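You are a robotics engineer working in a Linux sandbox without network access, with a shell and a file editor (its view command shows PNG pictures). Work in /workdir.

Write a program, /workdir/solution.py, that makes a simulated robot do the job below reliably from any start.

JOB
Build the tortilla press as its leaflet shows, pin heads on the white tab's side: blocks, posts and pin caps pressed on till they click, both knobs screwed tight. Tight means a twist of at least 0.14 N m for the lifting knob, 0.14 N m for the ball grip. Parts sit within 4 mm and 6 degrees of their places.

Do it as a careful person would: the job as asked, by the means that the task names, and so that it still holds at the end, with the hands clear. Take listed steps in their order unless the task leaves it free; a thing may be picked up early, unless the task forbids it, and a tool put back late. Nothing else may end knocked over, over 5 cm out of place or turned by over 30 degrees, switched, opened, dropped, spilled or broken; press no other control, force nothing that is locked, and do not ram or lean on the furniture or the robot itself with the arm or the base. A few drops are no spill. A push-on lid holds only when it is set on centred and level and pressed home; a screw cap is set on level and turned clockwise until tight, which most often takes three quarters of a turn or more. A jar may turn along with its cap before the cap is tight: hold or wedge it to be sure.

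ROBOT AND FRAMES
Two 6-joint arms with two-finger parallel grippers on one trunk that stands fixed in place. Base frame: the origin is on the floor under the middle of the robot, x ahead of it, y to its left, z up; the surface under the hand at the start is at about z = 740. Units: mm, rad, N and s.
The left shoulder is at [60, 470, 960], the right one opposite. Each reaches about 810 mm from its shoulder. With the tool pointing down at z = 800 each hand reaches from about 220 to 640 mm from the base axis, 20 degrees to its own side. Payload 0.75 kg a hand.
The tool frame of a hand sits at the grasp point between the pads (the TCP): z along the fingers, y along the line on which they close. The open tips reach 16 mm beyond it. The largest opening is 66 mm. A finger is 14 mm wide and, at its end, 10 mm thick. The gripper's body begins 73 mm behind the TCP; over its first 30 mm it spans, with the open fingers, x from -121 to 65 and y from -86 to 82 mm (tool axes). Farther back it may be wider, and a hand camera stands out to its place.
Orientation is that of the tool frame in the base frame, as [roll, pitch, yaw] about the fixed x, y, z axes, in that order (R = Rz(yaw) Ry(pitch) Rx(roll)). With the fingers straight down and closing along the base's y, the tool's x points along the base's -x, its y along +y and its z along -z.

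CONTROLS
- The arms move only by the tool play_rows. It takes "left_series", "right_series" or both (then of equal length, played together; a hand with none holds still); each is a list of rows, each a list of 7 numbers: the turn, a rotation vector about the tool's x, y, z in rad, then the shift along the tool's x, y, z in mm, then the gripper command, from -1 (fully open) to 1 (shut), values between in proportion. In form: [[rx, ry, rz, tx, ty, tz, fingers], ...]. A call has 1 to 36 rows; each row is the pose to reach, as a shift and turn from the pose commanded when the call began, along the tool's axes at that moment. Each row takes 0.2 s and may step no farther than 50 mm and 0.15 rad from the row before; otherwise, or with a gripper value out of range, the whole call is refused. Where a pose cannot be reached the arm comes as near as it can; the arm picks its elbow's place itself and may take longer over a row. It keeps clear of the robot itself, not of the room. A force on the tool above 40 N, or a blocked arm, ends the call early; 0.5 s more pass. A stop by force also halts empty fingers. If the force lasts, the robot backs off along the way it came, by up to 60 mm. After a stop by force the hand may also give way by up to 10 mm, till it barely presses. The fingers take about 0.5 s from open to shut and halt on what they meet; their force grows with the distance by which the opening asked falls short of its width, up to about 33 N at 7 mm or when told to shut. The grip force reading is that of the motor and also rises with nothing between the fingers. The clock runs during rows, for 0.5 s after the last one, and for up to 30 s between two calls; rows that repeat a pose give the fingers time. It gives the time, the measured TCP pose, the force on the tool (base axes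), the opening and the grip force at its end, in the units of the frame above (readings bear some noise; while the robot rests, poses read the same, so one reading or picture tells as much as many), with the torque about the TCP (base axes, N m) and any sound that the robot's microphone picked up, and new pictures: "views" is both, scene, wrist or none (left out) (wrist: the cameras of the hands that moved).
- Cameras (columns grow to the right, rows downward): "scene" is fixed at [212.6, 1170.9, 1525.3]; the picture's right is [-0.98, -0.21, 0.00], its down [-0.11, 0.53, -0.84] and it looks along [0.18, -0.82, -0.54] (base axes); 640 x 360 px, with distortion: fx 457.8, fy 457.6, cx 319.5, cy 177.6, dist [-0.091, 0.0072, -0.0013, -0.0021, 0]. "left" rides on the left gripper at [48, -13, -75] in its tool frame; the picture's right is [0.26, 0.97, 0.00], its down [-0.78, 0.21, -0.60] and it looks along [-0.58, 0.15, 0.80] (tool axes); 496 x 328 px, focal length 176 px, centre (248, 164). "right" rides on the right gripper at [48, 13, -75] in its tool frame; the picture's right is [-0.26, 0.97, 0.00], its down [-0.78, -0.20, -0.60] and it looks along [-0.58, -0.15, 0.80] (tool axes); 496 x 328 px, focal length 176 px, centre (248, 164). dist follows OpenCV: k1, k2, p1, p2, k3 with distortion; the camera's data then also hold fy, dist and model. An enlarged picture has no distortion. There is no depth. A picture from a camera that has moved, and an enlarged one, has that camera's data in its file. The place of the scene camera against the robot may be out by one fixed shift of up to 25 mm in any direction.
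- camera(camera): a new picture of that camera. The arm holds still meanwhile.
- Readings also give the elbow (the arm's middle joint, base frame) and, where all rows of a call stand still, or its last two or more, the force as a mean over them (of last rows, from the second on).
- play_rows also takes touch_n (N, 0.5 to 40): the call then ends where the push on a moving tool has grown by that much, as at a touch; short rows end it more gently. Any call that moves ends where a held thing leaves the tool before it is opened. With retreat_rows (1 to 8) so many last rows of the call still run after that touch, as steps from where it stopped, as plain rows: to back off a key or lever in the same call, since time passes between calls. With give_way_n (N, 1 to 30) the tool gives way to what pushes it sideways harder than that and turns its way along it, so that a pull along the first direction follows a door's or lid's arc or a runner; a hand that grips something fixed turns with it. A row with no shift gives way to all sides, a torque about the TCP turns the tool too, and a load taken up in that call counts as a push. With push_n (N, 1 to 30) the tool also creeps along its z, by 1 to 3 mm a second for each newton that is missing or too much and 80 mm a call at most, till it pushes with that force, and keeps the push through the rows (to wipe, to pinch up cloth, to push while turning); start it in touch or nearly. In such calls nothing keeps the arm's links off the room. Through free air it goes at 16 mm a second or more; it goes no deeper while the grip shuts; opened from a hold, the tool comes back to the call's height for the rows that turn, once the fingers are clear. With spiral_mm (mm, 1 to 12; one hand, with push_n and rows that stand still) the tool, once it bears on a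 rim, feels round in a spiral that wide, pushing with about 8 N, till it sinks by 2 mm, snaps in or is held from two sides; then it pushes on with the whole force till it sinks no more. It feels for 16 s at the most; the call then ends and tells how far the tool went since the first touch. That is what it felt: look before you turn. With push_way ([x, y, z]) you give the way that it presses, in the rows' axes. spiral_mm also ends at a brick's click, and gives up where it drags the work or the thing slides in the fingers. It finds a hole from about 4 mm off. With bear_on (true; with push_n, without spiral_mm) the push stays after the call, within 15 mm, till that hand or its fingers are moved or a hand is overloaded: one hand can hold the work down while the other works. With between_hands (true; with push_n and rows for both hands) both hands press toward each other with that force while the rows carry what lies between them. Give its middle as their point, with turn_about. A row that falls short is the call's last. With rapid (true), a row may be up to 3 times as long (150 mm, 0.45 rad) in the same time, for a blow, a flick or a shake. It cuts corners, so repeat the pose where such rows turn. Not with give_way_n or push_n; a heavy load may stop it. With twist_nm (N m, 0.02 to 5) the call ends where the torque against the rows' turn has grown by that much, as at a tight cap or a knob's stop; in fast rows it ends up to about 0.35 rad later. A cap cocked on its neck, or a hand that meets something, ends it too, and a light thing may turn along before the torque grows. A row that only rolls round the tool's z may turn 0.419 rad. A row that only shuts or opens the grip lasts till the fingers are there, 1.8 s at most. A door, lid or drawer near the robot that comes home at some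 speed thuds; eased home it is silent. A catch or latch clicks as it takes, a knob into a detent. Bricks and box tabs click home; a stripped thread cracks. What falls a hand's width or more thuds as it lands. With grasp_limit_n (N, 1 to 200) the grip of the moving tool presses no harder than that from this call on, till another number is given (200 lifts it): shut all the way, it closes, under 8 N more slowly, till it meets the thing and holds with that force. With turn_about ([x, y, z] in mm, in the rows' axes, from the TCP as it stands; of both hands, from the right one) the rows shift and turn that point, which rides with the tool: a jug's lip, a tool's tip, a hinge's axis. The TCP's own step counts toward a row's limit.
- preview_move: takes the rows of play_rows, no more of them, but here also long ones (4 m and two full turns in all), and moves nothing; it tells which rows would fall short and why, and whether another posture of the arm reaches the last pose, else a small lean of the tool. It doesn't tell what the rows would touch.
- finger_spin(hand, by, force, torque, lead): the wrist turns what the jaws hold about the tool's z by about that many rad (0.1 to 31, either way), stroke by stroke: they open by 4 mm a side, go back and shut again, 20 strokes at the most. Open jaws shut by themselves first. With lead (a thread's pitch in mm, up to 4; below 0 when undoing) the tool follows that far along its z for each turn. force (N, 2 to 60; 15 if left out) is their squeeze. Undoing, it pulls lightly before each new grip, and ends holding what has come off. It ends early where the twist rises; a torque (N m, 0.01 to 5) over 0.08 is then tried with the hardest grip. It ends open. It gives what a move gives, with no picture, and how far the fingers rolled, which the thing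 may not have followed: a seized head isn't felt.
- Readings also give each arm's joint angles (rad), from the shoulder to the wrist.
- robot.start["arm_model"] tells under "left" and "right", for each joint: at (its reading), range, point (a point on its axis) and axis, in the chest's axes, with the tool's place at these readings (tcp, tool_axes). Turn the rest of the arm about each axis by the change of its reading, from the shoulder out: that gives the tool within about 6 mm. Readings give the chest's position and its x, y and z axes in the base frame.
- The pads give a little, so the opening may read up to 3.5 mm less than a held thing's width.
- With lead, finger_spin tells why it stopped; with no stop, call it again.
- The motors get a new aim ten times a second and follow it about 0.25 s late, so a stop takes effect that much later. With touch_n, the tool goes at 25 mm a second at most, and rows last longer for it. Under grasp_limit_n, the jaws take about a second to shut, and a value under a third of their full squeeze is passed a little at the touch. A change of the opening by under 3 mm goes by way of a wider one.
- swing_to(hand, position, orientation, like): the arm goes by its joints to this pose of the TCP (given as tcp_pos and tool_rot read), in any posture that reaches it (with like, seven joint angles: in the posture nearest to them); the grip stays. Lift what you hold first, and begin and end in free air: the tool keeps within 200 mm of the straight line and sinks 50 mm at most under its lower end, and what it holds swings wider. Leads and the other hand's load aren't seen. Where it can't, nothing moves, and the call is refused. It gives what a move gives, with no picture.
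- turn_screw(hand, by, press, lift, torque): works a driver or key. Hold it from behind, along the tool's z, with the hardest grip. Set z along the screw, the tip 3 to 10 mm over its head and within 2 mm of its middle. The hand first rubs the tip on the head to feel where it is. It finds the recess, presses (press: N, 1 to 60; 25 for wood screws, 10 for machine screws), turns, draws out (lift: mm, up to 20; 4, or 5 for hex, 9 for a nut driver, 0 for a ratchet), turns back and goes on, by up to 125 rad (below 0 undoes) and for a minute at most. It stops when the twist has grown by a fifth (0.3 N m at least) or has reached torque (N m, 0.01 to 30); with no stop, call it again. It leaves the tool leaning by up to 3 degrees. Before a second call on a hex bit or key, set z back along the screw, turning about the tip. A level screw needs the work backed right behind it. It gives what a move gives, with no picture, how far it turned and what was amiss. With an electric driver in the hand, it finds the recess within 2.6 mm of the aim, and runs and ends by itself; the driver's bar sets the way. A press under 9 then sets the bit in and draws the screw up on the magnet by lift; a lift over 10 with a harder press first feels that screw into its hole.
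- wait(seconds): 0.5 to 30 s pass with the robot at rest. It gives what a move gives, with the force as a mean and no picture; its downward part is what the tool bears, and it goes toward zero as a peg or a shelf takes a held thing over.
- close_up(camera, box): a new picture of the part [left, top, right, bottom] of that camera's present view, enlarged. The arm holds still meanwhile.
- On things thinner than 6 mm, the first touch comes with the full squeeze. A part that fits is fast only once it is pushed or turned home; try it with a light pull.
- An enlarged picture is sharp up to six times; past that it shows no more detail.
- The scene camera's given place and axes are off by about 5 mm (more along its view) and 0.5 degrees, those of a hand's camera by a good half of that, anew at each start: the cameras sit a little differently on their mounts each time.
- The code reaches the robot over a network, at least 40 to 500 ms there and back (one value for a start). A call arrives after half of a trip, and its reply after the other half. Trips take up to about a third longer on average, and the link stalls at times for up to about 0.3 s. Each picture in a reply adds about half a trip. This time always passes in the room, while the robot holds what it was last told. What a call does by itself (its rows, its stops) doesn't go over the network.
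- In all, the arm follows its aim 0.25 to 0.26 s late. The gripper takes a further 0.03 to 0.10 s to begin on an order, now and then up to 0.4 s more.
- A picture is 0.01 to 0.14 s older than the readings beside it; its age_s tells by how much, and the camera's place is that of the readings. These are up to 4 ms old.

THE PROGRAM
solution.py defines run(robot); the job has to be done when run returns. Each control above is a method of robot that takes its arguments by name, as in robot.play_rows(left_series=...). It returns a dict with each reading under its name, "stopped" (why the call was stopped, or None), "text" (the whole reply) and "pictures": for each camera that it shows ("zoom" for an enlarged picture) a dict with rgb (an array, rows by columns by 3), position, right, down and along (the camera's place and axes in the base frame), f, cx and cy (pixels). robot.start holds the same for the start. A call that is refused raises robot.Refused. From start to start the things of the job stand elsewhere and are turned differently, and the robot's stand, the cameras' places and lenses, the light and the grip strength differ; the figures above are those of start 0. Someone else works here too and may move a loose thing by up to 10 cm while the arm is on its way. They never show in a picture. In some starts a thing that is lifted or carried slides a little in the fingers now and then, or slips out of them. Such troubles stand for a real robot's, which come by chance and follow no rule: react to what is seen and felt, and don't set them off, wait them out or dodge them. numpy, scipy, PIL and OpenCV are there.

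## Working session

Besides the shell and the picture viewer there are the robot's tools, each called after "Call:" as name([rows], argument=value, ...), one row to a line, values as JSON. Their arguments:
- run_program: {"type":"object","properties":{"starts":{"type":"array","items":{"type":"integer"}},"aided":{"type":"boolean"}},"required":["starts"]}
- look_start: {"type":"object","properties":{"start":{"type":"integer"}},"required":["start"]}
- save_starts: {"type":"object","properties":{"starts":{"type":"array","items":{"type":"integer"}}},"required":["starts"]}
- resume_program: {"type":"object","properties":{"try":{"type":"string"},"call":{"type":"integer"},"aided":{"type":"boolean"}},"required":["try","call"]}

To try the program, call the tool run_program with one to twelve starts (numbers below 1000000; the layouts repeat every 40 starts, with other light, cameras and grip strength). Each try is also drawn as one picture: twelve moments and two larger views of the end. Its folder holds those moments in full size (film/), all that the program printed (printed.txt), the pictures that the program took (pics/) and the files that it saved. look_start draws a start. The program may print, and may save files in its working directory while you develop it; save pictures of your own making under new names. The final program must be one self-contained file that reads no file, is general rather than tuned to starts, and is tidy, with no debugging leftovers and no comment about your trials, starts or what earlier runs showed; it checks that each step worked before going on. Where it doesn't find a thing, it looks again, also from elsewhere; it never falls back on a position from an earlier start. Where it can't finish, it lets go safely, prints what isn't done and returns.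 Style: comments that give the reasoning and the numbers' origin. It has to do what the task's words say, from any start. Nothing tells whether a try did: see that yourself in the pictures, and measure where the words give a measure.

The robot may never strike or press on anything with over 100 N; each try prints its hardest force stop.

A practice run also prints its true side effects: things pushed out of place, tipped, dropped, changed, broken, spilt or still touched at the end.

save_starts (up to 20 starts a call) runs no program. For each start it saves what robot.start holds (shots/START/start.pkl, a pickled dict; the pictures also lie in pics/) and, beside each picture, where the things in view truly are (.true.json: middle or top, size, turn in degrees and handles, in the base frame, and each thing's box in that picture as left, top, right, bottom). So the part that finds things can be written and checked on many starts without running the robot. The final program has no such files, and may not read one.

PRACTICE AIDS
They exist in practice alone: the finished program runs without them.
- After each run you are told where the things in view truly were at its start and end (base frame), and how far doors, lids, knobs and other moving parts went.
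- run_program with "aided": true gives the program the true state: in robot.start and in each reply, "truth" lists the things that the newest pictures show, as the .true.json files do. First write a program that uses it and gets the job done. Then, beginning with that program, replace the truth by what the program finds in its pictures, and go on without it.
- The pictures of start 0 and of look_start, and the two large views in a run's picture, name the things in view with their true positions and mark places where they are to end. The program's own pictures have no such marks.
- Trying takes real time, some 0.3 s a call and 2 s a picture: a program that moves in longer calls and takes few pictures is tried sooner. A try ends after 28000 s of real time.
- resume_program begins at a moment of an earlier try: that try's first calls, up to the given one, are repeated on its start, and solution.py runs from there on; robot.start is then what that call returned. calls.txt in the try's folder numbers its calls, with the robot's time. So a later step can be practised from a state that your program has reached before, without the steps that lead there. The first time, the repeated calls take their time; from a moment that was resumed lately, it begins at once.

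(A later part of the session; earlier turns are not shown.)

```bash
cd /workdir; cat src/k_job.py
```

```text
# ----------------------------------------------------------------------------------------------
# The job, in the leaflet's order
# ----------------------------------------------------------------------------------------------
class Job:
    def __init__(self, robot):
        self.world = World(robot)
        self.hands, self.finder, self.link = Hands(self.world), Finder(self.world), self.world.link
        self.planner, self.base = self.hands.planner, self.finder.base
        # The parts that have clicked home, by their seat; pins that are home and knobs that are tight.
        self.uprights, self.caps, self.fast = {}, {}, set()
        self.surveyed = self.just_slid = self.straight = self.upset = False
        self.lost = []

    def to_do(self):
        """The steps that are not done yet: what each is called, its method and its arguments."""
        steps = [(self.surveyed, "find the parts", self.survey)]
        steps += [(k in self.uprights, f"press {kind} {k % 2 + 1} on", self.upright, k) for k, (kind, _) in enumerate(UPRIGHT_SEATS)]
        steps += [(self.fitted("disc"), "lay the disc in", self.disc),
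                  (self.fitted("plate"), "lay the plate on", self.plate),
                  (self.fitted("long pin") in self.fast, "push the long pin in", self.pin, "plate"),
                  (self.fitted("knob") in self.fast, "screw the lifting knob tight", self.knob, "knob", "plate"),
                  (self.fitted("lever"), "lay the lever between the posts", self.lever),
                  (self.fitted("short pin") in self.fast, "push the short pin in", self.pin, "lever")]
        steps += [(len(self.caps) > k, f"press cap {k + 1} on", self.cap) for k in range(2)]
        steps += [(self.fitted("ball") in self.fast, "screw the ball grip tight", self.knob, "ball", "lever"),
                  (self.straight and not self.clicks_short(), "set plate and lever straight", self.finish)]
        return [step for done, *step in steps if not done]

    def run(self):
        failures = collections.Counter()
        while self.to_do():
            name, step, *arguments = self.to_do()[0]
            if failures[name] >= 8:
                break
            try:
                if self.upset:
                    self.recover()
                elif self.clicks_short():
                    self.press_again()
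                else:
                    step(*arguments)
            except Exception as trouble:
                print(f"{name}: {trouble}")
                failures[name] += 1
                self.upset, lost = True, getattr(trouble, "lost", None)
                self.lost += [lost] * (lost not in (None, *self.lost))
                for arm in self.world.arms:
                    arm.setbacks += [arm.pose] * int(arm.pose[2, 3] < TABLE + 150)

    def stand_clear(self):
        for arm in sorted(self.world.arms, key=lambda arm: arm.pose[2, 3]):
            try:
                self.hands.withdraw(arm)
                if arm.load:
                    self.hands.set_down(arm, self.planner.aside(arm, []))
                self.world.park(arm)
            except Exception as trouble:
                print(f"clearing the {arm.side} hand: {trouble}")

    def survey(self):
        self.finder.survey()
        self.surveyed = True

    # Getting over troubles
    def recover(self):
        """Frees both hands and finds out where everything is now."""
        world, hands = self.world, self.hands
        for arm in world.arms:
            hands.withdraw(arm)
        for arm in world.arms:
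            if arm.load:
                hands.see_load(arm)
                # What isn't where it was may be anywhere within 100 mm.
                hands.set_down(arm, self.planner.aside(arm, [(thing.middle, thing.shape.reach + 100) for thing in self.lost]))
        while self.lost:
            thing = self.lost[0]
            if thing in world.things and not self.pinned(thing) and not self.look_again(thing):
                self.fast.discard(thing)
                self.finder.lose(thing)
            self.lost.pop(0)
        if self.surveyed:
            self.finder.search(fallen=True)
            self.review()
        self.upset = False

    def look_again(self, thing):
        """Whether a thing shows near its old place from some other side. What was dropped may lie
        any way, and is searched for anew."""
        lowest = apply(thing.pose, thing.shape.corners)[:, 2].min()
        for heading in (0, 110, -110) if thing.holder or lowest < TABLE + 5 else ():
            arm = self.world.overlook(thing.middle, 130 + thing.shape.reach, self.world.arms, heading)
            thing.loosen([3, 3, 1], [0.5, 0.5, 3])
            if arm and thing.holder:
                self.hands.see_work(arm, thing.holder, touched=True)
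            if arm and self.world.see(arm, thing):
                return True
            if not thing.holder:
                break
        return False

    def review(self):
        """Looks at the press from above: at how plate and lever lie on it, and whether a pin that has
        no cap yet has crept out."""
        self.mount()
        arm = self.world.overlook(self.base.middle + 30 * Z, 240, self.world.arms)
        if arm is None:
            raise Trouble("no camera gets above the press")
        self.hands.see_work(arm, self.base, touched=True)
        for part in filter(None, map(self.fitted, HINGED)):
            # One that is pinned and doesn't show is taken to be askew.
            for pose in [part.place.value] + [HINGED[part.kind].seat @ swung(part.kind, degrees) for degrees in (0, 3)]:
                lay(part, pose)
                shake(part)
                if self.world.see(arm, part):
                    break
            else:
                if not self.pinned(part):
                    raise Trouble(f"the {part.kind} is not where it was", lost=part)
        for pin in [pin for pin in self.fast if pin.kind in PIN_LENGTH and pin.kind not in self.caps]:
            if self.gap_at_head(arm, pin, np.nan) > 4:
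                self.fast.remove(pin)
        return arm

    def gap_at_head(self, arm, pin, unseen):
        """How far a pin that should be home is from that."""
        seat = PIN_SEATS[pin.kind]
        pin.place.reset(seat @ shift(0, 0.8, -1), spread_of([0.5, 0.3, 4], [0.4, 0.5, 0.1]))
        return -(inv(seat) @ pin.place.value)[2, 3] if self.world.see(arm, pin) else unseen

    def clicks_short(self):
        return self.link.snaps - self.link.pops < len(self.uprights) + len(self.caps)

    def mount(self):
        """Blocks and posts count as pieces of the base and help to find it, unless one may be loose."""
        parts, self.base.shape = list(self.uprights.values()), SHAPES["base"]
        self.world.things = [thing for thing in self.world.things if thing not in parts] + parts * self.clicks_short()
        for part in parts * (not self.clicks_short()):
            self.base.shape = self.base.shape.joined(part.shape, part.place.value)

    def press_again(self):
        """Something has popped loose. The posts come first: a knock has most leverage on them."""
        hands, world = self.hands, self.world
        for k in 2 * sorted(self.uprights, reverse=True):
            part, seat, arm = self.uprights[k], self.uprights[k].place.value, self.review()
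            part.place.reset(seat, spread_of([0.5, 0.5, 3], [2, 6, 2]))
            if not (self.pinned(part) or world.see(arm, part)) and world.in_sight(arm, part) > 120:
                del self.uprights[k]
                part.ride_on(None)
                raise Trouble(f"a {part.kind} has come off", lost=part)
            part.place.reset(seat, 0 * np.eye(6))
            try:
                prod = self.planner.prod(part, part.pose, world.arms)
            except Trouble:
                continue
            past, before = hands.reach(prod, self.base, -Z), self.link.snaps
            # The hand presses with nearly 4 N for each mm.
            for distance in (1, 3.5, 6, 8):
                if self.link.snaps == before and prod.arm.force[2] < 25:
                    prod.arm.glide(past(distance), 20)
            hands.rise(prod.arm)
            if not self.clicks_short():
                break
        else:
            print("something popped, but pressing on the blocks and posts gave no click")
            self.link.pops = self.link.snaps - len(self.uprights) - len(self.caps)
        self.review()

    # The parts
    def loose(self, kind):
        """The parts of a kind that are not on the press yet, the nearest first."""
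        parts = [part for part in self.world.all(kind) if part.root is not self.base]
        return sorted(parts, key=lambda part: np.linalg.norm(part.middle - self.base.middle))

    def fitted(self, kind):
        return next((part for part in self.world.all(kind) if part.root is self.base), None)

    def pinned(self, part):
        """Whether a pin or its thread keeps a part on the press."""
        pin = {"plate": "long pin", "block": "long pin", "lever": "short pin", "post": "short pin"}.get(part.kind)
        return self.fitted(pin) is not None or part.turned > 2 * np.pi

    def bring(self, kind, host, seat):
        part = self.loose(kind)[0]
        return self.hands.fetch(part, host, self.planner.puts(part, host.pose @ seat, 40 * Z))

    def offset(self, kind, point):
        """How far a point of the plate or the lever is from its place."""
        return apply(inv(HINGED[kind].seat) @ self.fitted(kind).place.value, point) - point

    # Steps 2 to 4, and 7
    def upright(self, k):
        hands, base, (kind, seat) = self.hands, self.base, UPRIGHT_SEATS[k]
        arm, seat = self.bring(kind, base, seat)
        fitting, before = Fitting(arm, base, seat, DOWEL), self.link.snaps
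        hands.line_up(fitting)
        try:
            hands.enter(fitting, 6)
            for short in (0, -2, -4, -6, -9):
                if self.link.snaps == before:
                    arm.glide(fitting.tool(short), 20)
        finally:
            if self.link.snaps > before and arm.load:
                self.uprights[k], fitting.part.holder, arm.held, arm.load = fitting.part, base, None, None
                fitting.part.place.reset(seat, 0 * np.eye(6))
                self.mount()
        if k not in self.uprights:
            raise Trouble(f"the {kind} doesn't click home")
        arm.set_fingers(arm.gap + 8)
        hands.rise(arm)

    def disc(self):
        hands, base = self.hands, self.base
        arm, seat = self.bring("disc", base, DISC_SEAT)
        fitting = Fitting(arm, base, seat, 3)
        hands.line_up(fitting)
        arm.close_in(fitting.tool(7), fitting.way, 0.9, fitting.nose, tries=4)
        arm.glide(fitting.tool(-1), 20)
        # The recess is only 1.3 mm wider than the disc: rubbed round in it, the disc drops in.
        hands.rub(fitting, 9 * [-1.5], ring(2.2, 8)[:, :2])
        hands.leave(fitting)
        if np.linalg.norm(fitting.miss()[:2]) > 2.5:
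            fitting.part.ride_on(None)
            raise Trouble("the disc is not in its recess")

    def plate(self):
        hands, base = self.hands, self.base
        arm, seat = self.bring("plate", base, PLATE_SEAT)
        # The plate's back edge is only 4 mm from the blocks, so it comes down farther from them.
        fitting = Fitting(arm, base, seat, 24, HINGED["plate"].hole)
        fitting.aside = np.array([-14.0, 0])
        hands.line_up(fitting, 45)
        fitting.aside = np.array([-1.5, 0])
        hands.enter(fitting, 8, (3, 1.5), sway=2.5)
        hands.lay_down(fitting)

    def lever(self):
        hands, base = self.hands, self.base
        self.straighten("plate", 2.5)
        arm, seat = self.bring("lever", base, LEVER_SEAT)
        fitting = Fitting(arm, base, seat, 25, HINGED["lever"].hole)
        hands.line_up(fitting)
        hands.enter(fitting, 10, (3, 1))
        hands.lay_down(fitting)

    def straighten(self, kind, across, along=np.inf):
        """Brings the tail of the plate or the lever within so many mm of its place across the press,
        and its hole along the press. Fingers that are far from the hole set it straightest."""
        part, (_, hole, tail, _) = self.fitted(kind), HINGED[kind]
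        for _ in range(3):
            off = self.offset(kind, hole)[0]
            if abs(off) < along and abs(self.offset(kind, tail)[1]) < across:
                return
            take = cheapest(Hold(take.cost - take.grip.cost / 2 + 200 / abs(take.grip.pose[0, 3] - hole[0]), take.arm, take.grip)
                            for take in self.planner.takes(part))
            if take.arm is None:
                raise Trouble(f"no hand can take hold of the {kind}")
            self.hands.centre(part, take, -off * (abs(off) > along / 2))

    # Steps 5 and 8
    def pin(self, hinged):
        kind = HINGED[hinged].pin
        if not self.fitted(kind):
            # The pin's tip is chamfered by 1.3 mm and has 0.85 mm of play in each hole.
            self.straighten(hinged, 5, 1.6)
            self.thread(self.loose(kind)[0], self.offset(hinged, HINGED[hinged].hole)[0])
        if not self.clicks_short():
            self.push_home(self.fitted(kind))
            self.review()
            self.fast.add(self.fitted(kind))

    def thread(self, pin, offset):
        """Leads a pin through its three holes. Once its tip is in the last, a held pin binds, so it
        is let go 18 mm short of home. offset is how far the middle hole lies off along x."""
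        hands, base, home, length, stop = self.hands, self.base, PIN_SEATS[pin.kind], PIN_LENGTH[pin.kind], 18
        puts = self.planner.puts(pin, base.pose @ home @ shift(z=-stop), (stop - length - 8) * base.pose[:3, 1])
        arm, seat = hands.fetch(pin, base, puts)
        fitting = Fitting(arm, base, seat @ shift(z=stop), length, (0, 0, length), Z)
        hands.line_up(fitting)
        hands.enter(fitting, 8, (2, 2))
        aside, wiggles = fitting.aside, list(ring(1.8, 7, 0, 14 * np.pi / 3)[:, :2])
        middle, short = np.clip(offset, -0.8, 0.8) * seat[0, :2], fitting.short()

        def leave():
            pin.holder = base
            pin.place.reset(home @ shift(0, 0.8, -short), spread_of([0.5, 0.3, 2], [0.4, 0.5, 0.1]))

        try:
            while short > stop + 3 and not self.clicks_short():
                arm.glide(fitting.tool(max(short - 11, stop)), 20)
                hands.see_work(arm, base, touched=True)
                before, short = short, fitting.short()
                fitting.aside = (aside + middle) * short / length
                if short > max(before - 5, stop + 3) and not self.clicks_short():
                    if not wiggles:
                        raise Trouble(f"the {pin.kind} sticks")
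                    fitting.aside = fitting.aside + wiggles.pop()
                    arm.glide(fitting.tool(short + 4), 20)
                    short = fitting.short()
        except Trouble:
            # A pin that slips from the fingers now stays in its holes.
            if not arm.held:
                leave()
            raise
        if short > length - 24:
            raise Trouble(f"the {pin.kind} has knocked something loose")
        hands.let_go(arm, base, 6)
        leave()
        hands.rise(arm)

    def push_home(self, pin):
        hands, base, seat = self.hands, self.base, PIN_SEATS[pin.kind]
        for _ in range(4):
            short = -(inv(seat) @ pin.place.value)[2, 3]
            prod = self.planner.prod(pin, base.pose @ seat, self.world.arms)
            prod.pose = prod.pose @ shift(z=-short)
            arm, past = prod.arm, hands.reach(prod, base, Y)
            arm.glide(past(short + 1.5), 20)
            arm.glide(past(short - 12))
            pin.place.value = seat
            hands.rise(arm, 40)
            arm.opening = 50.0
            hands.rise(arm, 20)
            hands.see_work(arm, base, touched=True)
            if self.gap_at_head(arm, pin, np.inf) < 2.5:
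                return
        raise Trouble(f"the {pin.kind} doesn't go home")

    # Steps 6 and 10
    def knob(self, kind, hinged):
        hands, host, seat, height = self.hands, self.fitted(hinged), shift(*STUDS[kind]), PITCH * THREADS[kind]
        if not self.fitted(kind):
            if kind == "knob":
                # Askew, the plate would leave the fingers no room beside the posts.
                self.straighten(hinged, 3.5)
            elif self.slide_press([Crowning(self.planner, self.loose(kind)[0])]):
                return
            arm, turned = self.bring(kind, host, seat)
            fitting = Fitting(arm, host, turned, STUD)
            hands.line_up(fitting)
            hands.enter(fitting, 6)
            # It stays on only if it bears on the thread's start when it is let go.
            for past in (1.5, 2.5, 3.5):
                arm.glide(fitting.tool(height - past), 20)
                if fitting.short() > height - past + 1.2 and arm.force[2] > 5:
                    break
            hands.let_go(arm, host, 9)
            fitting.part.turned = 0.0
            hands.rise(arm)
            shake(host)
        part = self.fitted(kind)
        part.place.reset(seat @ shift(z=max(height - PITCH * part.turned / (2 * np.pi), 0)), spread_of([0.3, 0.3, 1.5], 0.1))
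        try:
            arm = hands.screw(part)
        finally:
            shake(host)
        part.place.reset(seat @ shift(z=1), spread_of([0.3, 0.3, 2.5], 0.1))
        hands.rise(arm)
        hands.see_work(arm, host, touched=True)
        hands.spot(arm, part)
        if part.place.value[2, 3] > seat[2, 3] + 3:
            raise Trouble(f"the {kind} is stiff but not down")
        self.fast.add(part)
        self.review()

    # Step 9
    def slide_press(self, tasks):
        """Slides the press to where the hands can do the first of these tasks, and tells whether it did.
        That shakes its parts, so the step begins anew; then it is tried as the press stands."""
        plan, self.just_slid = None if self.just_slid else self.planner.slide(self.base, tasks), False
        if plan is None:
            return False
        prods, way, hemmed_in = plan
        rims = np.vstack([apply(pose, PRESS_RIM[:, :3]) for pose in way])
        fingers_on_way = [(hand(0), pose @ prod.grip.pose) for pose in way for prod in prods]
        for part in self.loose("ball") + self.loose("cap"):
            room = min(self.world.distances([part])(rims).min(), gap_between(part.shape, part.pose, fingers_on_way, 15))
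            if part in hemmed_in or room < 15 and not part.holder:
                self.hands.move_aside(part, [(pose[:3, 3], 185) for pose in way[::4]])
        for prod in prods:
            prod.pose = self.base.pose
        self.hands.slide(self.base, prods, way)
        self.review()
        self.just_slid = True
        return True

    def cap(self):
        hands, base, cap = self.hands, self.base, self.loose("cap")[0]
        # Askew, they would leave the fingers no room beside the long pin's end.
        self.straighten("plate", 3.5)
        self.straighten("lever", 4.5)
        # The pin that lies best between the arms comes first.
        pins = sorted((self.fitted(kind) for kind in PIN_LENGTH if kind not in self.caps), key=lambda pin: abs(pin.middle[1]))
        tasks = [Capping(self.planner, pin, part) for pin, part in zip(pins, self.loose("cap"))]
        if self.slide_press(tasks + [Crowning(self.planner, ball) for ball in self.loose("ball")]):
            return
        pin, kind, before = pins[0], pins[0].kind, self.link.snaps
        arm, seat = hands.fetch(cap, base, tasks[0].puts(base.pose))
        # The pin lies 0.8 mm under the holes' middle, and the cap goes 9 mm onto it.
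        fitting = Fitting(arm, base, moved(seat, -0.8 * Z), 9)
        hands.line_up(fitting)
        prod = self.planner.prod(pin, base.pose @ PIN_SEATS[kind], [self.world.other(arm)], [(hand(21), fitting.tool(0))])
        backer, past = prod.arm, hands.reach(prod, base, Y, alone=False)
        try:
            backer.glide(past(0.5), 20)
            hands.enter(fitting, 5, (1.6, 1.6))
            # Both hands lean on the pin harder and harder. Till it clicks, the cap stands 4 mm farther
            # out; the hands share that, so that neither cap nor head bears on the wood.
            ahead = -1.0
            for force in (4, 7, 10, 13, 16, 19, 22, 25, 28):
                if self.link.snaps > before:
                    break
                self.link.play({arm: arm.leaning(fitting.tool(1), force * fitting.way),
                                backer: backer.leaning(past(ahead), -force * fitting.way, yielding=True)})
                ahead += np.clip(2.5 - fitting.short(), 0, 2)
            self.link.play({each: each.leaning(each.pose, 0 * X, yielding=True) for each in (arm, backer)})
        finally:
            if self.link.snaps > before:
                self.caps[kind] = cap
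                cap.holder, arm.held, arm.load = base, None, None
                cap.place.reset(fitting.seat, spread_of(0.7, 0.5))
                arm.set_fingers(arm.gap + 6)
            backer.glide(past(-14))
            hands.rise(backer)
        if kind not in self.caps:
            raise Trouble(f"the cap doesn't click onto the {kind}")
        hands.rise(arm)

    def finish(self):
        """Plate and lever can swing by some degrees on their pins. The lever lies on the plate, so
        it is set straight last."""
        for kind in HINGED:
            self.review()
            self.straighten(kind, 2.5)
        self.review()
        for kind in HINGED:
            if abs(self.offset(kind, HINGED[kind].tail)[1]) > 3.5:
                raise Trouble(f"the {kind} doesn't stay straight")
        self.straight = True


def run(robot):
    job = Job(robot)
    try:
        job.run()
    finally:
        job.stand_clear()
    if job.link.cracked:
        print("Something cracked on the way.")
    print("Not done: " + "; ".join(name for name, *_ in job.to_do()) if job.to_do() else "The tortilla press is built.")
```

```bash
cd /workdir; cat src/g_plan.py
```

```text
# ----------------------------------------------------------------------------------------------
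# Ways to hold the parts, and the choice among them
# ----------------------------------------------------------------------------------------------
PINCH = 10.0     # the pads take a part about this far along the fingers from the TCP
RELAY = 1.5      # what a stop on the way costs, in the measure of Arm.effort


class Grip:
    """The tool's pose in a part's frame. The fingers close along one of the part's axes. They come
    down along another, leaning by some degrees, till their lowest corner is level with a point."""

    def __init__(self, point, closing, up, lean, width, room=12.0, cost=0.0):
        R = np.array([np.cross(closing, -up), closing, -up]).T @ rot(-lean * DEG * Y)
        corner = (16 - PINCH) * np.cos(lean * DEG) + 7 * abs(np.sin(lean * DEG))
        self.pose = frame(R, point + corner * up - PINCH * R[:, 2])
        self.width, self.opening, self.cost = width, min(width + room, OPEN), cost
        self.up, self.square = up, self

    def slanted(self, degrees):
        """The same grip with the hand leaning sideways, for a part that is out of reach otherwise.
        The part tips as the pads shut, and ends in the square grip."""
        grip = copy.copy(self)
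        along = unit(np.cross(self.pose[:3, 1], self.up))
        pinch = apply(self.pose, PINCH * Z)
        lift = (self.opening / 2 + 10) * abs(np.sin(degrees * DEG)) - 1.5
        grip.pose = shift(*(pinch + lift * self.up)) @ turn(degrees * DEG * along) @ shift(*-pinch) @ self.pose
        grip.cost = self.cost + abs(degrees) / 8
        return grip


def grips_of(kind):
    """The grips with which a part can be fitted."""
    ways = {"block": [(8 * Z, Y, Z, 16), (8 * Z, X, Z, 40)],
            "post": [(32 * Z, Y, Z, 16), (48 * Z, Y, Z, 16, 12, 0.2), (32 * Z, X, Z, 40)],
            "disc": [((0, -89, 6.5), Y, Z, 15), ((0, -89, 5), X, Z, 22, 12, 1.0)],
            "plate": [((-4, 0, 23), Y, Z, 30)],
            "lever": [((30, 0, 4), Y, Z, 20), ((-10, 0, 4), Y, Z, 20, 12, 0.5), ((-50, 0, 4), Y, Z, 20, 12, 2.0)],
            "long pin": [((0, 6, -8), X, -Y, 17, 8)],
            "short pin": [((0, 6, -8), X, -Y, 17, 8)],
            "cap": [((0, 3, 11), X, -Y, 16, 8)],
            "knob": [(7 * Z, Y, Z, 24.5)],
            "ball": [(16 * Z, Y, Z, 30)]}[kind]
    sides = (1,) if kind in ("block", "post", "knob", "ball") else (1, -1)
    grips = [Grip(point, side * closing, up, lean, *more) for point, closing, up, *more in ways for side in sides
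             for lean in (0, 12, 24, 34, 42, -12, -24, -34)]
    # The camera looks towards the tool's -x, where it should see the end that has to go in.
    ahead, cost = {"plate": (-X, 1.0), "lever": (X, 1.0), "long pin": (Z, 6.0), "short pin": (Z, 6.0)}.get(kind, (X, 0))
    for grip in grips:
        grip.cost += cost * (grip.pose[:3, 0] @ ahead > 0)
    return grips


def spare_grips(kind):
    """Grips that only move a part on the table: on a pin's shank, on the lever's ends, and from all
    round on what may have fallen over. Over a table the hand can lean by 50 degrees to the camera's
    side and by 40 to the other, which is just a quarter turn. The fingertips stay 3 mm inside the
    part's faces, so that it can be set down on any of them."""
    if kind in ("lever", *PIN_LENGTH):
        ways = [(x * X + 4 * Z, Y, Z, 20) for x in (70, -75)] if kind == "lever" else [((0, 3.5, 27), X, -Y, 8)]
        return [Grip(point, side * closing, up, lean, width, cost=3.0) for point, closing, up, width in ways
                for side in (1, -1) for lean in (0, 24, 42, -24)]
    middle, halves = {"block": (13 * Z, (20, 8, 13)), "post": (38 * Z, (20, 8, 27)), "knob": (10 * Z, (12.25, 12.25, 10)),
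                      "ball": (24.5 * Z, (15, 15, 15)), "cap": (7.5 * Z, (8, 8, 7.5))}.get(kind, (None, None))
    grips = []
    for closing in () if middle is None else (X,) if kind in ROUND else (X, Y):
        for quarter, lean in itertools.product(range(4), (0, 20, 40, -20, -40)):
            grip = Grip(middle, closing, rot(quarter * np.pi / 2 * closing) @ Z, lean, 2 * closing @ halves, cost=1.0)
            across, _, along = np.abs(grip.pose[:3, :3].T)
            over = (16 - PINCH) * along + 7 * across - np.array(halves) + 3
            # A round part has to be taken across its middle all the same.
            back = np.clip((over / np.maximum(along, 0.3))[along > 0.3].max(), 0, 3 if kind in ROUND else 12)
            grip.pose[:3, 3] = middle - (PINCH + back) * grip.pose[:3, 2]
            grips.append(grip)
    return grips


def prods_at(point, up, out, face):
    """Poses of the shut fingers that bear on a face, given by points, and reach down to a point of it."""
    backs, prods = np.arange(-8, 30, 0.5), []
    for yaw, lean in itertools.product(range(0, 360, 30), (0, 14, 28, 42, -14, -28)):
        prod = Grip(point, rot(yaw * DEG * up) @ X, up, lean, 0, 0)
        points = apply(inv(prod.pose), face - backs[:, None, None] * out)
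        inside = np.any([(piece.distance(points) < 0).any(1) for piece in hand(0).pieces], 0)
        if inside.any() and backs[inside].max() < 14:
            prod.pose = moved(prod.pose, backs[inside].max() * out)
            prods.append(prod)
    return prods


def prods_of(kind):
    """The prods on a pin's head, on the top of a block or post, and on the base's two end faces."""
    def grid(x, y, z):
        return np.array(list(itertools.product(x, y, z)))

    if kind in PIN_LENGTH:
        return prods_at(np.array([0, 5, -HEAD]), -Y, -Z, np.vstack([ring(8, 16), ring(4, 8)]) - HEAD * Z)
    if kind == "base":
        return [prod for end in (-1, 1) for y in (-58, -45, 0, 45, 58)
                for prod in prods_at(np.array([115 * end, y, 6]), Z, end * X, grid([115 * end], range(-75, 76, 3), range(2, 21, 3)))]
    top = SHAPES[kind].pieces[0].high[2]
    return prods_at(top * Z, Z, Z, grid(np.linspace(-12, 12, 9), np.linspace(-7, 7, 5), [top]))


GRIPS = {kind: grips_of(kind) for kind in SHAPES if kind not in ("base", "rest")}
ALL_GRIPS = {kind: grips + spare_grips(kind) for kind, grips in GRIPS.items()}
PRODS = {kind: prods_of(kind) for kind in ("base", "block", "post", *PIN_LENGTH)}
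# Points on the underside of the hand, no more than 45 mm apart.
UNDERSIDE = np.array([(x, y, z) for xs, ys, z in (((-35, 0, 35), (-86, -43, 0, 43, 86), -73), ((68,), (-28, 0, 28), -68),
                                                  ((-78, -121), (-26, 0, 26), -92), ((-22, 22), (-40, 0, 40), -40),
                                                  ((-121, 38), (0,), -152)) for x in xs for y in ys], float)


def awkward(arm, tools):
    """A leaning tool sees and presses less well, and a slanting grip rolls the part as it shuts."""
    cost = arm.effort(tools) + 2 * (1 + tools[..., 2, 2]) + 6 * tools[..., 2, 1] ** 2
    return np.where((tools[..., 2, 2] < -0.6) & (abs(tools[..., 2, 1]) < 0.6), cost, np.inf)


def lies_well(kind, pose):
    return abs(pose[2, 2] - LAYS[kind][0][2, 2]) < 0.3


def turned_on(kind, lay):
    """The likenesses of a part on the table. A round one that lies is only taken from above."""
    poses = likenesses(kind, lay)
    return poses[[0, 12]] if kind in ROUND and abs(lay[2, 2]) < 0.9 else poses


class Hold:
    """One hand on a part that stands in some pose."""

    def __init__(self, cost=np.inf, arm=None, grip=None, pose=None):
        self.cost, self.arm, self.grip, self.pose = cost, arm, grip, pose


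def cheapest(holds):
    return min(holds, key=lambda hold: hold.cost, default=Hold())


def best_route(first, costs, last, relay):
    """The cheapest way from a part's place to its goal with up to three stops, as (way to hold it,
    spot) for each setting down and each taking up. first, costs and last tell what each way to hold
    it costs at its place, at each spot and at the goal."""
    to_go, onward, route = [last], [], []
    for _ in range(3):
        onward.append((costs + to_go[-1][:, None]).min(0) + relay)
        to_go.append(np.minimum(last, (costs + onward[-1]).min(1)))
    way = np.argmin(first + to_go[3])
    for stops in (3, 2, 1) if np.isfinite(first[way] + to_go[3][way]) else ():
        if to_go[stops][way] < last[way]:
            spot = np.argmin(costs[way] + onward[stops - 1])
            taker = np.argmin(costs[:, spot] + to_go[stops - 1])
            route, way = route + [(way, spot), (taker, spot)], taker
    return route


class Planner:
    def __init__(self, world):
        self.world = world

    def hold(self, arm, part, grip, poses, opening, more=(), before=40 * Z):
        """Of some poses of a part, the one in which an arm holds it best by a grip. The hand must
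        also reach a place before it, from which it comes."""
        obstacles, best = self.world.obstacles(skip=[part]) + list(more), Hold()
        costs = awkward(arm, np.array([np.eye(4), shift(*before)])[:, None] @ poses @ grip.pose).max(0) + grip.cost / 2
        for k in np.argsort(costs):
            if costs[k] >= best.cost:
                break
            tools = [moved(poses[k] @ grip.pose, lift * Z) for lift in (0, 25)]
            room = min(nearest(palm(round(opening)), tool, obstacles, 14) for tool in tools)
            cost = costs[k] + ((14 - room) / 6) ** 2
            if room < 4 or cost >= best.cost:
                continue
            room = min(nearest(hand(round(opening)), tool, obstacles, 5) for tool in tools)
            sight = apply(tools[1], arm.mount.value[:3, 3]), apply(poses[k], part.shape.middle)
            hidden = any(shape.hides(apply(inv(pose), sight[1:]), apply(inv(pose), sight[0]))[0] for shape, pose in obstacles)
            # A fingertip that may graze something is a last resort.
            cost += (5 - room) / 8 + 3 * max(1 - room, 0) + hidden
            if room > -1 and cost < best.cost:
                best = Hold(cost, arm, grip, poses[k])
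        return best

    def prod(self, part, pose, arms, more=()):
        """The best way to push on a part with the shut fingers."""
        best, before = Hold(), 30 * Z - 12 * (pose[:3, 2] if part.kind in PIN_LENGTH else -Z)
        ways = [(awkward(arm, pose @ prod.pose), arm, prod) for arm in arms for prod in PRODS[part.kind]]
        for cost, arm, prod in sorted(ways, key=lambda way: way[0]):
            if cost < best.cost:
                best = cheapest([best, self.hold(arm, part, prod, pose[None], 0, more, before)])
        if best.arm is None:
            raise Trouble(f"no hand can push the {part.kind}")
        return best

    def takes(self, part):
        poses, arms, grips = likenesses(part.kind, part.pose), self.world.arms, ALL_GRIPS[part.kind]
        takes = [self.hold(arm, part, grip, poses, grip.opening) for arm in arms for grip in grips]
        if cheapest(takes).cost > 1.5 and part.holder is None:
            takes += [self.hold(arm, part, grip.slanted(degrees), poses, grip.opening)
                      for arm in arms for grip in grips for degrees in (12, -12, 22, -22)]
        return [take for take in takes if take.arm]

    def puts(self, part, goal, before):
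        # What is to be screwed on must lie along the wrist's axis.
        goals, grips = likenesses(part.kind, goal), GRIPS[part.kind][:1 if part.kind in ("knob", "ball") else None]
        puts = [self.hold(arm, part, grip, goals, grip.width + 6, before=before) for arm in self.world.arms for grip in grips]
        return [put for put in puts if put.arm]

    def plan(self, part, puts, relay):
        """What it costs to bring a part to its goal, how to take it up, how to put it down, and
        whether that is at the goal. Where no hand does well at both ends, it is put down on the way,
        where the other hand or another grip gets it; relay is what that costs."""
        takes, ways = self.takes(part), list(itertools.product(self.world.arms, ALL_GRIPS[part.kind]))
        takes = [cheapest(take for take in takes if (take.arm, take.grip.square) == way) for way in ways]
        puts = [cheapest(put for put in puts if (put.arm, put.grip) == way) for way in ways]
        first, last = np.array([take.cost for take in takes]), 2 * np.array([put.cost for put in puts])
        best = np.argmin(first + last)
        for margin in (20, 8) if first[best] + last[best] > first.min() + last.min() + relay else ():
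            lays = LAYS[part.kind][:1 if lies_well(part.kind, part.pose) else None]
            spots, costs = self.spots(part, lays, [(arm, grip.pose, grip.opening) for arm, grip in ways], margin)
            costs, checked = costs + [[grip.cost / 2] for _, grip in ways], {}
            # These costs are rough. The best route is checked, till it holds no great surprise.
            for count in range(300):
                route = best_route(first, costs, last, relay)
                for way, k in set(route) - set(checked):
                    checked[way, k] = self.stop(part, spots[k], *ways[way])
                worse = [stop for stop in route if checked[stop].cost > costs[stop] + 1 + count / 20]
                for way, k in worse:
                    costs[way, k] = checked[way, k].cost
                    costs[way] += 0.03
                if route and not worse:
                    cost = first[route[0][0]] + sum(costs[stop] + relay / 2 for stop in route) + last[route[-1][0]]
                    return cost, takes[route[0][0]], checked[route[0]], False
                if not route:
                    break
            if np.isfinite(first[best] + last[best]):
                break
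        return first[best] + last[best], takes[best], puts[best], True

    def stop(self, part, poses, arm, grip):
        """A hold at a place on the table. The hand should stay 12 mm from all else there."""
        hold = self.hold(arm, part, grip, poses, grip.opening)
        if hold.arm:
            room = gap_between(hand(round(grip.opening)), hold.pose @ grip.pose, self.world.obstacles(skip=[part]), 12)
            hold.cost += ((12 - room) / 4) ** 2 if room > 5 else np.inf
        return hold

    def aside(self, arm, shun):
        """A place for a load, held as it is now; near the hand, but not near some points. If it has
        slid up between the fingers, it is let go up to 10 mm above the table."""
        part, obstacles = arm.load, self.world.obstacles(skip=[arm.load])
        pose, opening = likenesses(part.kind, part.pose)[0], round(min(arm.gap + 12, OPEN))
        tool, lays = inv(pose) @ arm.pose, []
        for lay in LAYS[part.kind]:
            lowest = max(apply(alike @ tool, hand(opening).corners)[:, 2].min() for alike in turned_on(part.kind, lay))
            lays.append(moved(lay, np.clip(TABLE + 2 - lowest, 0, 10) * Z))
        spots, (costs,) = self.spots(part, lays, [(arm, tool, opening)])
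        places, tipped = np.array([poses[0, :3, 3] for poses in spots]), [not lies_well(part.kind, poses[0]) for poses in spots]
        costs += np.linalg.norm(places - part.middle, axis=1) / 250 + 2 * np.array(tipped)
        costs += sum(3 * (np.linalg.norm(places - point, axis=1) < reach + part.shape.reach) for point, reach in shun)
        for k in np.argsort(costs)[:min(300, np.isfinite(costs).sum())]:
            spot = spots[k][np.argmin(awkward(arm, spots[k] @ tool))]
            if gap_between(hand(opening), spot @ tool, obstacles, 10) >= 10:
                return spot @ inv(pose) @ part.pose
        raise Trouble(f"there is no room to put the {part.kind} down")

    def stroke(self, part):
        """The hold for screwing a knob, and how far the wrist can roll to either side from it. The
        fingers, 4 mm open, keep as far from the rest of the press as leaves a useful stroke."""
        grip, obstacles, best = GRIPS[part.kind][0], self.world.obstacles(skip=[part]), (Hold(), 0.0)
        step, poses = np.pi / 12, likenesses(part.kind, part.pose)
        rooms = np.array([nearest(hand(round(grip.width + 9)), moved(pose @ grip.pose, -6 * Z), obstacles, 9) for pose in poses])
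        for arm in self.world.arms:
            costs, rolls = awkward(arm, poses @ grip.pose), arm.angles(poses @ grip.pose)[:, 5]
            for k, half in itertools.product(range(24), range(1, 7)):
                span = np.arange(k - half, k + half + 1) % 24
                cost = costs[span].mean() + 4 / half + ((9 - rooms[span].min()) / 4) ** 2
                if rooms[span].min() > 1.5 and np.ptp(rolls[span]) < 4 and cost < best[0].cost:
                    best = (Hold(cost, arm, grip, poses[k]), half * step)
        if best[0].arm is None:
            raise Trouble(f"there is no room to turn the {part.kind}")
        return best

    def spots(self, part, lays, ways, margin=20):
        """Free places on the table for a part, each as the poses in which it looks the same there,
        and what each way to hold it (arm, tool in the part's frame, opening) costs at each."""
        tops, wide = self.world.tops([part], margin), self.world.tops([part], 20)
        places = np.array([(*self.world.corner + (x, y), 0) for x in range(35, 380, 25) for y in range(35, 750, 25)])
        spots, costs = [], []
        for lay in lays:
            stands = part.kind in ROUND and abs(lay[2, 2]) > 0.9
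            turns = [turn(yaw * DEG * Z) @ lay for yaw in range(0, 1 if stands else 360, 18)]
            poses = np.array([moved(pose, place) for pose in turns
                              for place in places[(tops(apply(pose, part.shape.skin[::3]) + places[:, None]) <= TABLE).all(1)]])
            poses = poses.reshape(-1, 1, 4, 4) @ inv(lay) @ turned_on(part.kind, lay)
            spots += list(poses)
            # What is dropped near an edge may fall off the table.
            risk = np.clip(1 - (poses[:, 0, :2] @ np.r_[part.shape.middle, 1] - self.world.corner).min(1) / 120, 0, 1) ** 2
            costs.append([risk + self.costs_at(arm, poses @ tool, opening, tops, wide).min(1) for arm, tool, opening in ways])
        return spots, np.hstack(costs)

    def costs_at(self, arm, tools, opening, tops, wide):
        costs = np.full(tools.shape[:2], np.inf)
        near = tools[..., 2, 2] < -0.6
        costs[near] = awkward(arm, tools[near])
        near = costs < 3
        points = np.vstack([UNDERSIDE, [(0, side * (opening / 2 + 8), 16) for side in (1, -1)]])
        points = np.swapaxes(tools[near][:, :3, :3] @ points.T + tools[near][:, :3, 3:], 1, 2)
        body = (points[:, :-2, 2] - wide(points[:, :-2], edges=False)).min(1)
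        tips = (points[:, -2:, 2] - tops(points[:, -2:], edges=False)).min(1)
        costs[near] += np.where((body > 5) & (tips > 1), np.clip(1 - body / 30, 0, 1), np.inf)
        return np.where(near, costs, np.inf)

    def end_prods(self, base):
        """For each arm, the prods on its end of the base that keep 7 mm from all else."""
        others = self.world.obstacles(skip=[base]) + [(Shape(base.shape.pieces[1:]), base.pose)]

        def clear(tool, end):
            return apply(tool, HAND_CORNERS)[:, 2].min() > 8 and all(
                gap_between(hand(0), base.pose @ moved(tool, before), others, 7) >= 7 for before in (0 * X, (12 * end, 0, 30)))

        ends = [arm.sign * np.sign(base.pose[1, 0]) for arm in self.world.arms]
        return [[prod for prod in PRODS["base"] if end * prod.pose[0, 3] > 0 and clear(prod.pose, end)] for end in ends]

    def squeeze(self, ends, way):
        """The best pair of such prods for taking the press through some poses. They should face each other."""
        rest, options = [(thing.shape, thing.pose) for thing in self.world.things if thing.root.kind == "rest"], []
        for arm, prods in zip(self.world.arms, ends):
            holds = [Hold(awkward(arm, way @ prod.pose).max(), arm, prod, way[0]) for prod in prods]
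            holds = (hold for hold in sorted(holds, key=lambda hold: hold.cost) if np.isfinite(hold.cost)
                     and all(gap_between(hand(0), tool, rest, 8) >= 8 for tool in way[1::2] @ hold.grip.pose))
            options.append(list(itertools.islice(holds, 12)))
        pairs = [(a.cost + b.cost + abs(a.grip.pose - b.grip.pose)[1, 3] / 40, (a, b)) for a, b in itertools.product(*options)]
        return next(((cost, (a, b)) for cost, (a, b) in sorted(pairs, key=lambda pair: pair[0])
                     if gap_between(hand(0), a.grip.pose, [(hand(0), b.grip.pose)], 20) >= 20), (np.inf, None))

    def slide(self, base, tasks):
        """Where the press has to stand for the first of some tasks, and if it may be for the others
        too: the prods that take it there, its poses on the way, and the parts that it would hem in.
        None if it stands well."""
        # A later task costs no more than another slide would.
        world, start, limits = self.world, base.pose, (np.inf, 11.0, 11.0)

        def worst(task, poses, errors):
            """The press ends within about 9 mm and 3 degrees of where it is meant to."""
            corners = errors * np.array([(9, 9, 3), (-9, 9, -3), (9, -9, -3), (-9, -9, 3)])
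            return np.max([task.costs(poses @ off) for off in slid(np.eye(4), corners)], 0)

        staying = [worst(task, start, 0.3) for task in tasks]
        if max(staying) < 3 and self.plan(tasks[0].part, tasks[0].puts(start), RELAY)[0] < 10:
            return None
        steps = np.array(list(itertools.product(range(-120, 61, 10), range(-280, 121, 20), range(-60, 61, 10))))
        steps = np.vstack([(0, 0, 0), steps[np.isfinite(tasks[0].costs(slid(start, steps)))]])
        poses, ends = slid(start, steps), self.end_prods(base)
        working = sum(np.minimum(np.r_[stay, worst(task, poses[1:], 1)], limit) for task, stay, limit in zip(tasks, staying, limits))
        holding = sum(np.min([awkward(arm, poses @ prod.pose) for prod in prods] + [np.full(len(poses), np.inf)], 0)
                      for arm, prods in zip(world.arms, ends))
        sliding = 3 + np.hypot(*steps.T[:2]) / 250 + np.abs(steps[:, 2]) / 40
        sliding[0] = holding[0] = 0
        # It goes straight, or sideways last, or sideways first. It should stay 12 mm from the rest and
        # 20 mm from the table's edges; loose parts can be moved out of the way.
        shares, ways = np.linspace(0, 1, 13)[:, None], {}
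        turns = [np.vstack([shares * first, first + shares * (1 - first)]) for first in np.array([(0.5,) * 3, (1, 0, 1), (0, 1, 0)])]
        rest = world.distances(world.all("rest"))
        loose = world.distances(thing for thing in world.all("ball") + world.all("cap") if not thing.holder)
        for k in 1 + np.flatnonzero(np.isfinite(working + holding)[1:]):
            options = slid(start, steps[k] * np.array(turns))
            rim = np.swapaxes(options[..., :2, :] @ PRESS_RIM.T, -1, -2)
            edges = np.minimum(rim - world.corner, world.corner + (395, 775) - rim)[..., :-3, :].min((1, 2, 3))
            costs = (np.clip(12 - rest(rim).min((1, 2)), 0, None) / 5) ** 2 + (np.clip(20 - edges, 0, None) / 5) ** 2
            costs += 2 * RELAY * (loose(rim).min((1, 2)) < 15) + [0, 0.2, 0.2]
            ways[k], sliding[k] = options[np.argmin(costs)], sliding[k] + costs.min()
        # What it takes to fetch the parts is worked out for few places, and taken to hold round each.
        best, guesses = (np.inf, None), working + sliding + holding / 2
        clearing = [cheapest(self.takes(task.part)).cost + 4 * RELAY for task in tasks]
        for tried in range(40):
            k = np.argmin(guesses)
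            if guesses[k] >= min(best[0] - tried / 3, 50):
                break
            cost, prods = self.squeeze(ends, ways[k]) if k else (0, None)
            cost, hemmed_in = cost / 2 + sliding[k], []
            for task, limit, clear in zip(tasks, limits, clearing) if np.isfinite(cost) else ():
                with base.supposed_at(poses[k]):
                    puts = task.puts(poses[k])
                    left = self.plan(task.part, puts, RELAY)[0]
                cleared = clear + 2 * cheapest(puts).cost if k else np.inf
                cost += min(left, cleared, limit)
                if cleared < left:
                    hemmed_in.append(task.part)
            if cost < best[0]:
                best = (cost, prods and (prods, ways[k], hemmed_in))
            guesses += np.clip(cost - guesses[k], 0, 8) * np.exp(-(((steps - steps[k]) / (50, 50, 30)) ** 2).sum(1))
            guesses[k] = np.inf
        if np.isinf(best[0]):
            raise Trouble("there is no room to slide the press to where the hands can work on it")
        return best[1]


def slid(pose, steps):
    """A level pose after each of some steps: x, y and a turn in degrees."""
    poses, yaw = np.tile(pose, steps.shape[:-1] + (1, 1)), yaw_of(pose) + steps[..., 2] * DEG
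    poses[..., 0, 0], poses[..., 0, 1], poses[..., 1, 0], poses[..., 1, 1] = np.cos(yaw), -np.sin(yaw), np.sin(yaw), np.cos(yaw)
    poses[..., :2, 3] += steps[..., :2]
    return poses


# Points round the base's board, and last on the tab, which may hang over the table's edge.
PRESS_RIM = np.array([(x, y, 0, 1) for x in np.linspace(-115, 115, 13) for y in np.linspace(-75, 75, 9)
                      if abs(x) == 115 or abs(y) == 75] + [(x, -97, 0, 1) for x in (-11, 0, 11)])


def seated(thing):
    """A part's pose on the press once plate and lever lie straight."""
    if thing.kind in HINGED:
        return HINGED[thing.kind].seat
    return seated(thing.holder) @ thing.place.value if thing.holder else np.eye(4)


class Capping:
    """A pin slides freely in its holes, so one hand has to back its head while the other presses
    the cap on. These are the pairs of poses, on the press, in which the two hands keep clear of
    the press and of each other."""

    def __init__(self, planner, pin, cap):
        self.planner, self.part = planner, cap
        press = [(thing.shape, seated(thing)) for thing in planner.world.things if thing.root is pin.root and thing is not pin]

        def clear(tool, opening, room):
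            return (gap_between(hand(opening), tool, press, room) >= room and gap_between(palm(opening), tool, press, 6) >= 6
                    and apply(tool, HAND_CORNERS)[:, 2].min() > 5)

        self.holds = [(grip, seat) for seat in likenesses("cap", CAP_SEATS[pin.kind])[[0, 1, -1]] for grip in GRIPS["cap"]
                      if clear(seat @ grip.pose, 21, 1.5)]
        stops = [PIN_SEATS[pin.kind] @ prod.pose for prod in PRODS[pin.kind]]
        self.stops = np.array([tool for tool in stops if clear(tool, 0, 3)])
        self.apart = np.array([[gap_between(hand(0), stop, [(hand(21), seat @ grip.pose)], 9) >= 9 for stop in self.stops]
                               for grip, seat in self.holds])

    def ways(self, poses):
        """For poses of the press: each arm, grip and seat for the cap, with its costs. Both hands
        come from above and from the pin's ends."""
        def costs(arm, tool, out):
            return np.maximum(awkward(arm, poses @ tool), awkward(arm, poses @ moved(tool, (0, out, 30))))

        for arm in self.planner.world.arms:
            backing = np.array([costs(self.planner.world.other(arm), stop, -12) for stop in self.stops])
            for (grip, seat), apart in zip(self.holds, self.apart):
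                yield arm, grip, seat, 2 * costs(arm, seat @ grip.pose, 17) + backing[apart].min(0, initial=np.inf)

    def costs(self, poses):
        return np.min([costs for *_, costs in self.ways(poses)], 0)

    def puts(self, pose):
        return [Hold(cost / 2, arm, grip, pose @ seat) for arm, grip, seat, cost in self.ways(pose)
                if np.isfinite(cost) and self.planner.hold(arm, self.part, grip, (pose @ seat)[None], 21).arm]


class Crowning:
    """The same for the ball grip, which takes one hand."""
    SEAT = LEVER_SEAT @ shift(*LEVER_STUD)

    def __init__(self, planner, ball):
        self.planner, self.part = planner, ball

    def costs(self, poses):
        tools = poses[..., None, :, :] @ likenesses("ball", self.SEAT)[::3] @ GRIPS["ball"][0].pose
        return 2 * np.min([awkward(arm, tools).min(-1) for arm in self.planner.world.arms], 0)

    def puts(self, pose):
        return self.planner.puts(self.part, pose @ self.SEAT, 40 * Z)
```

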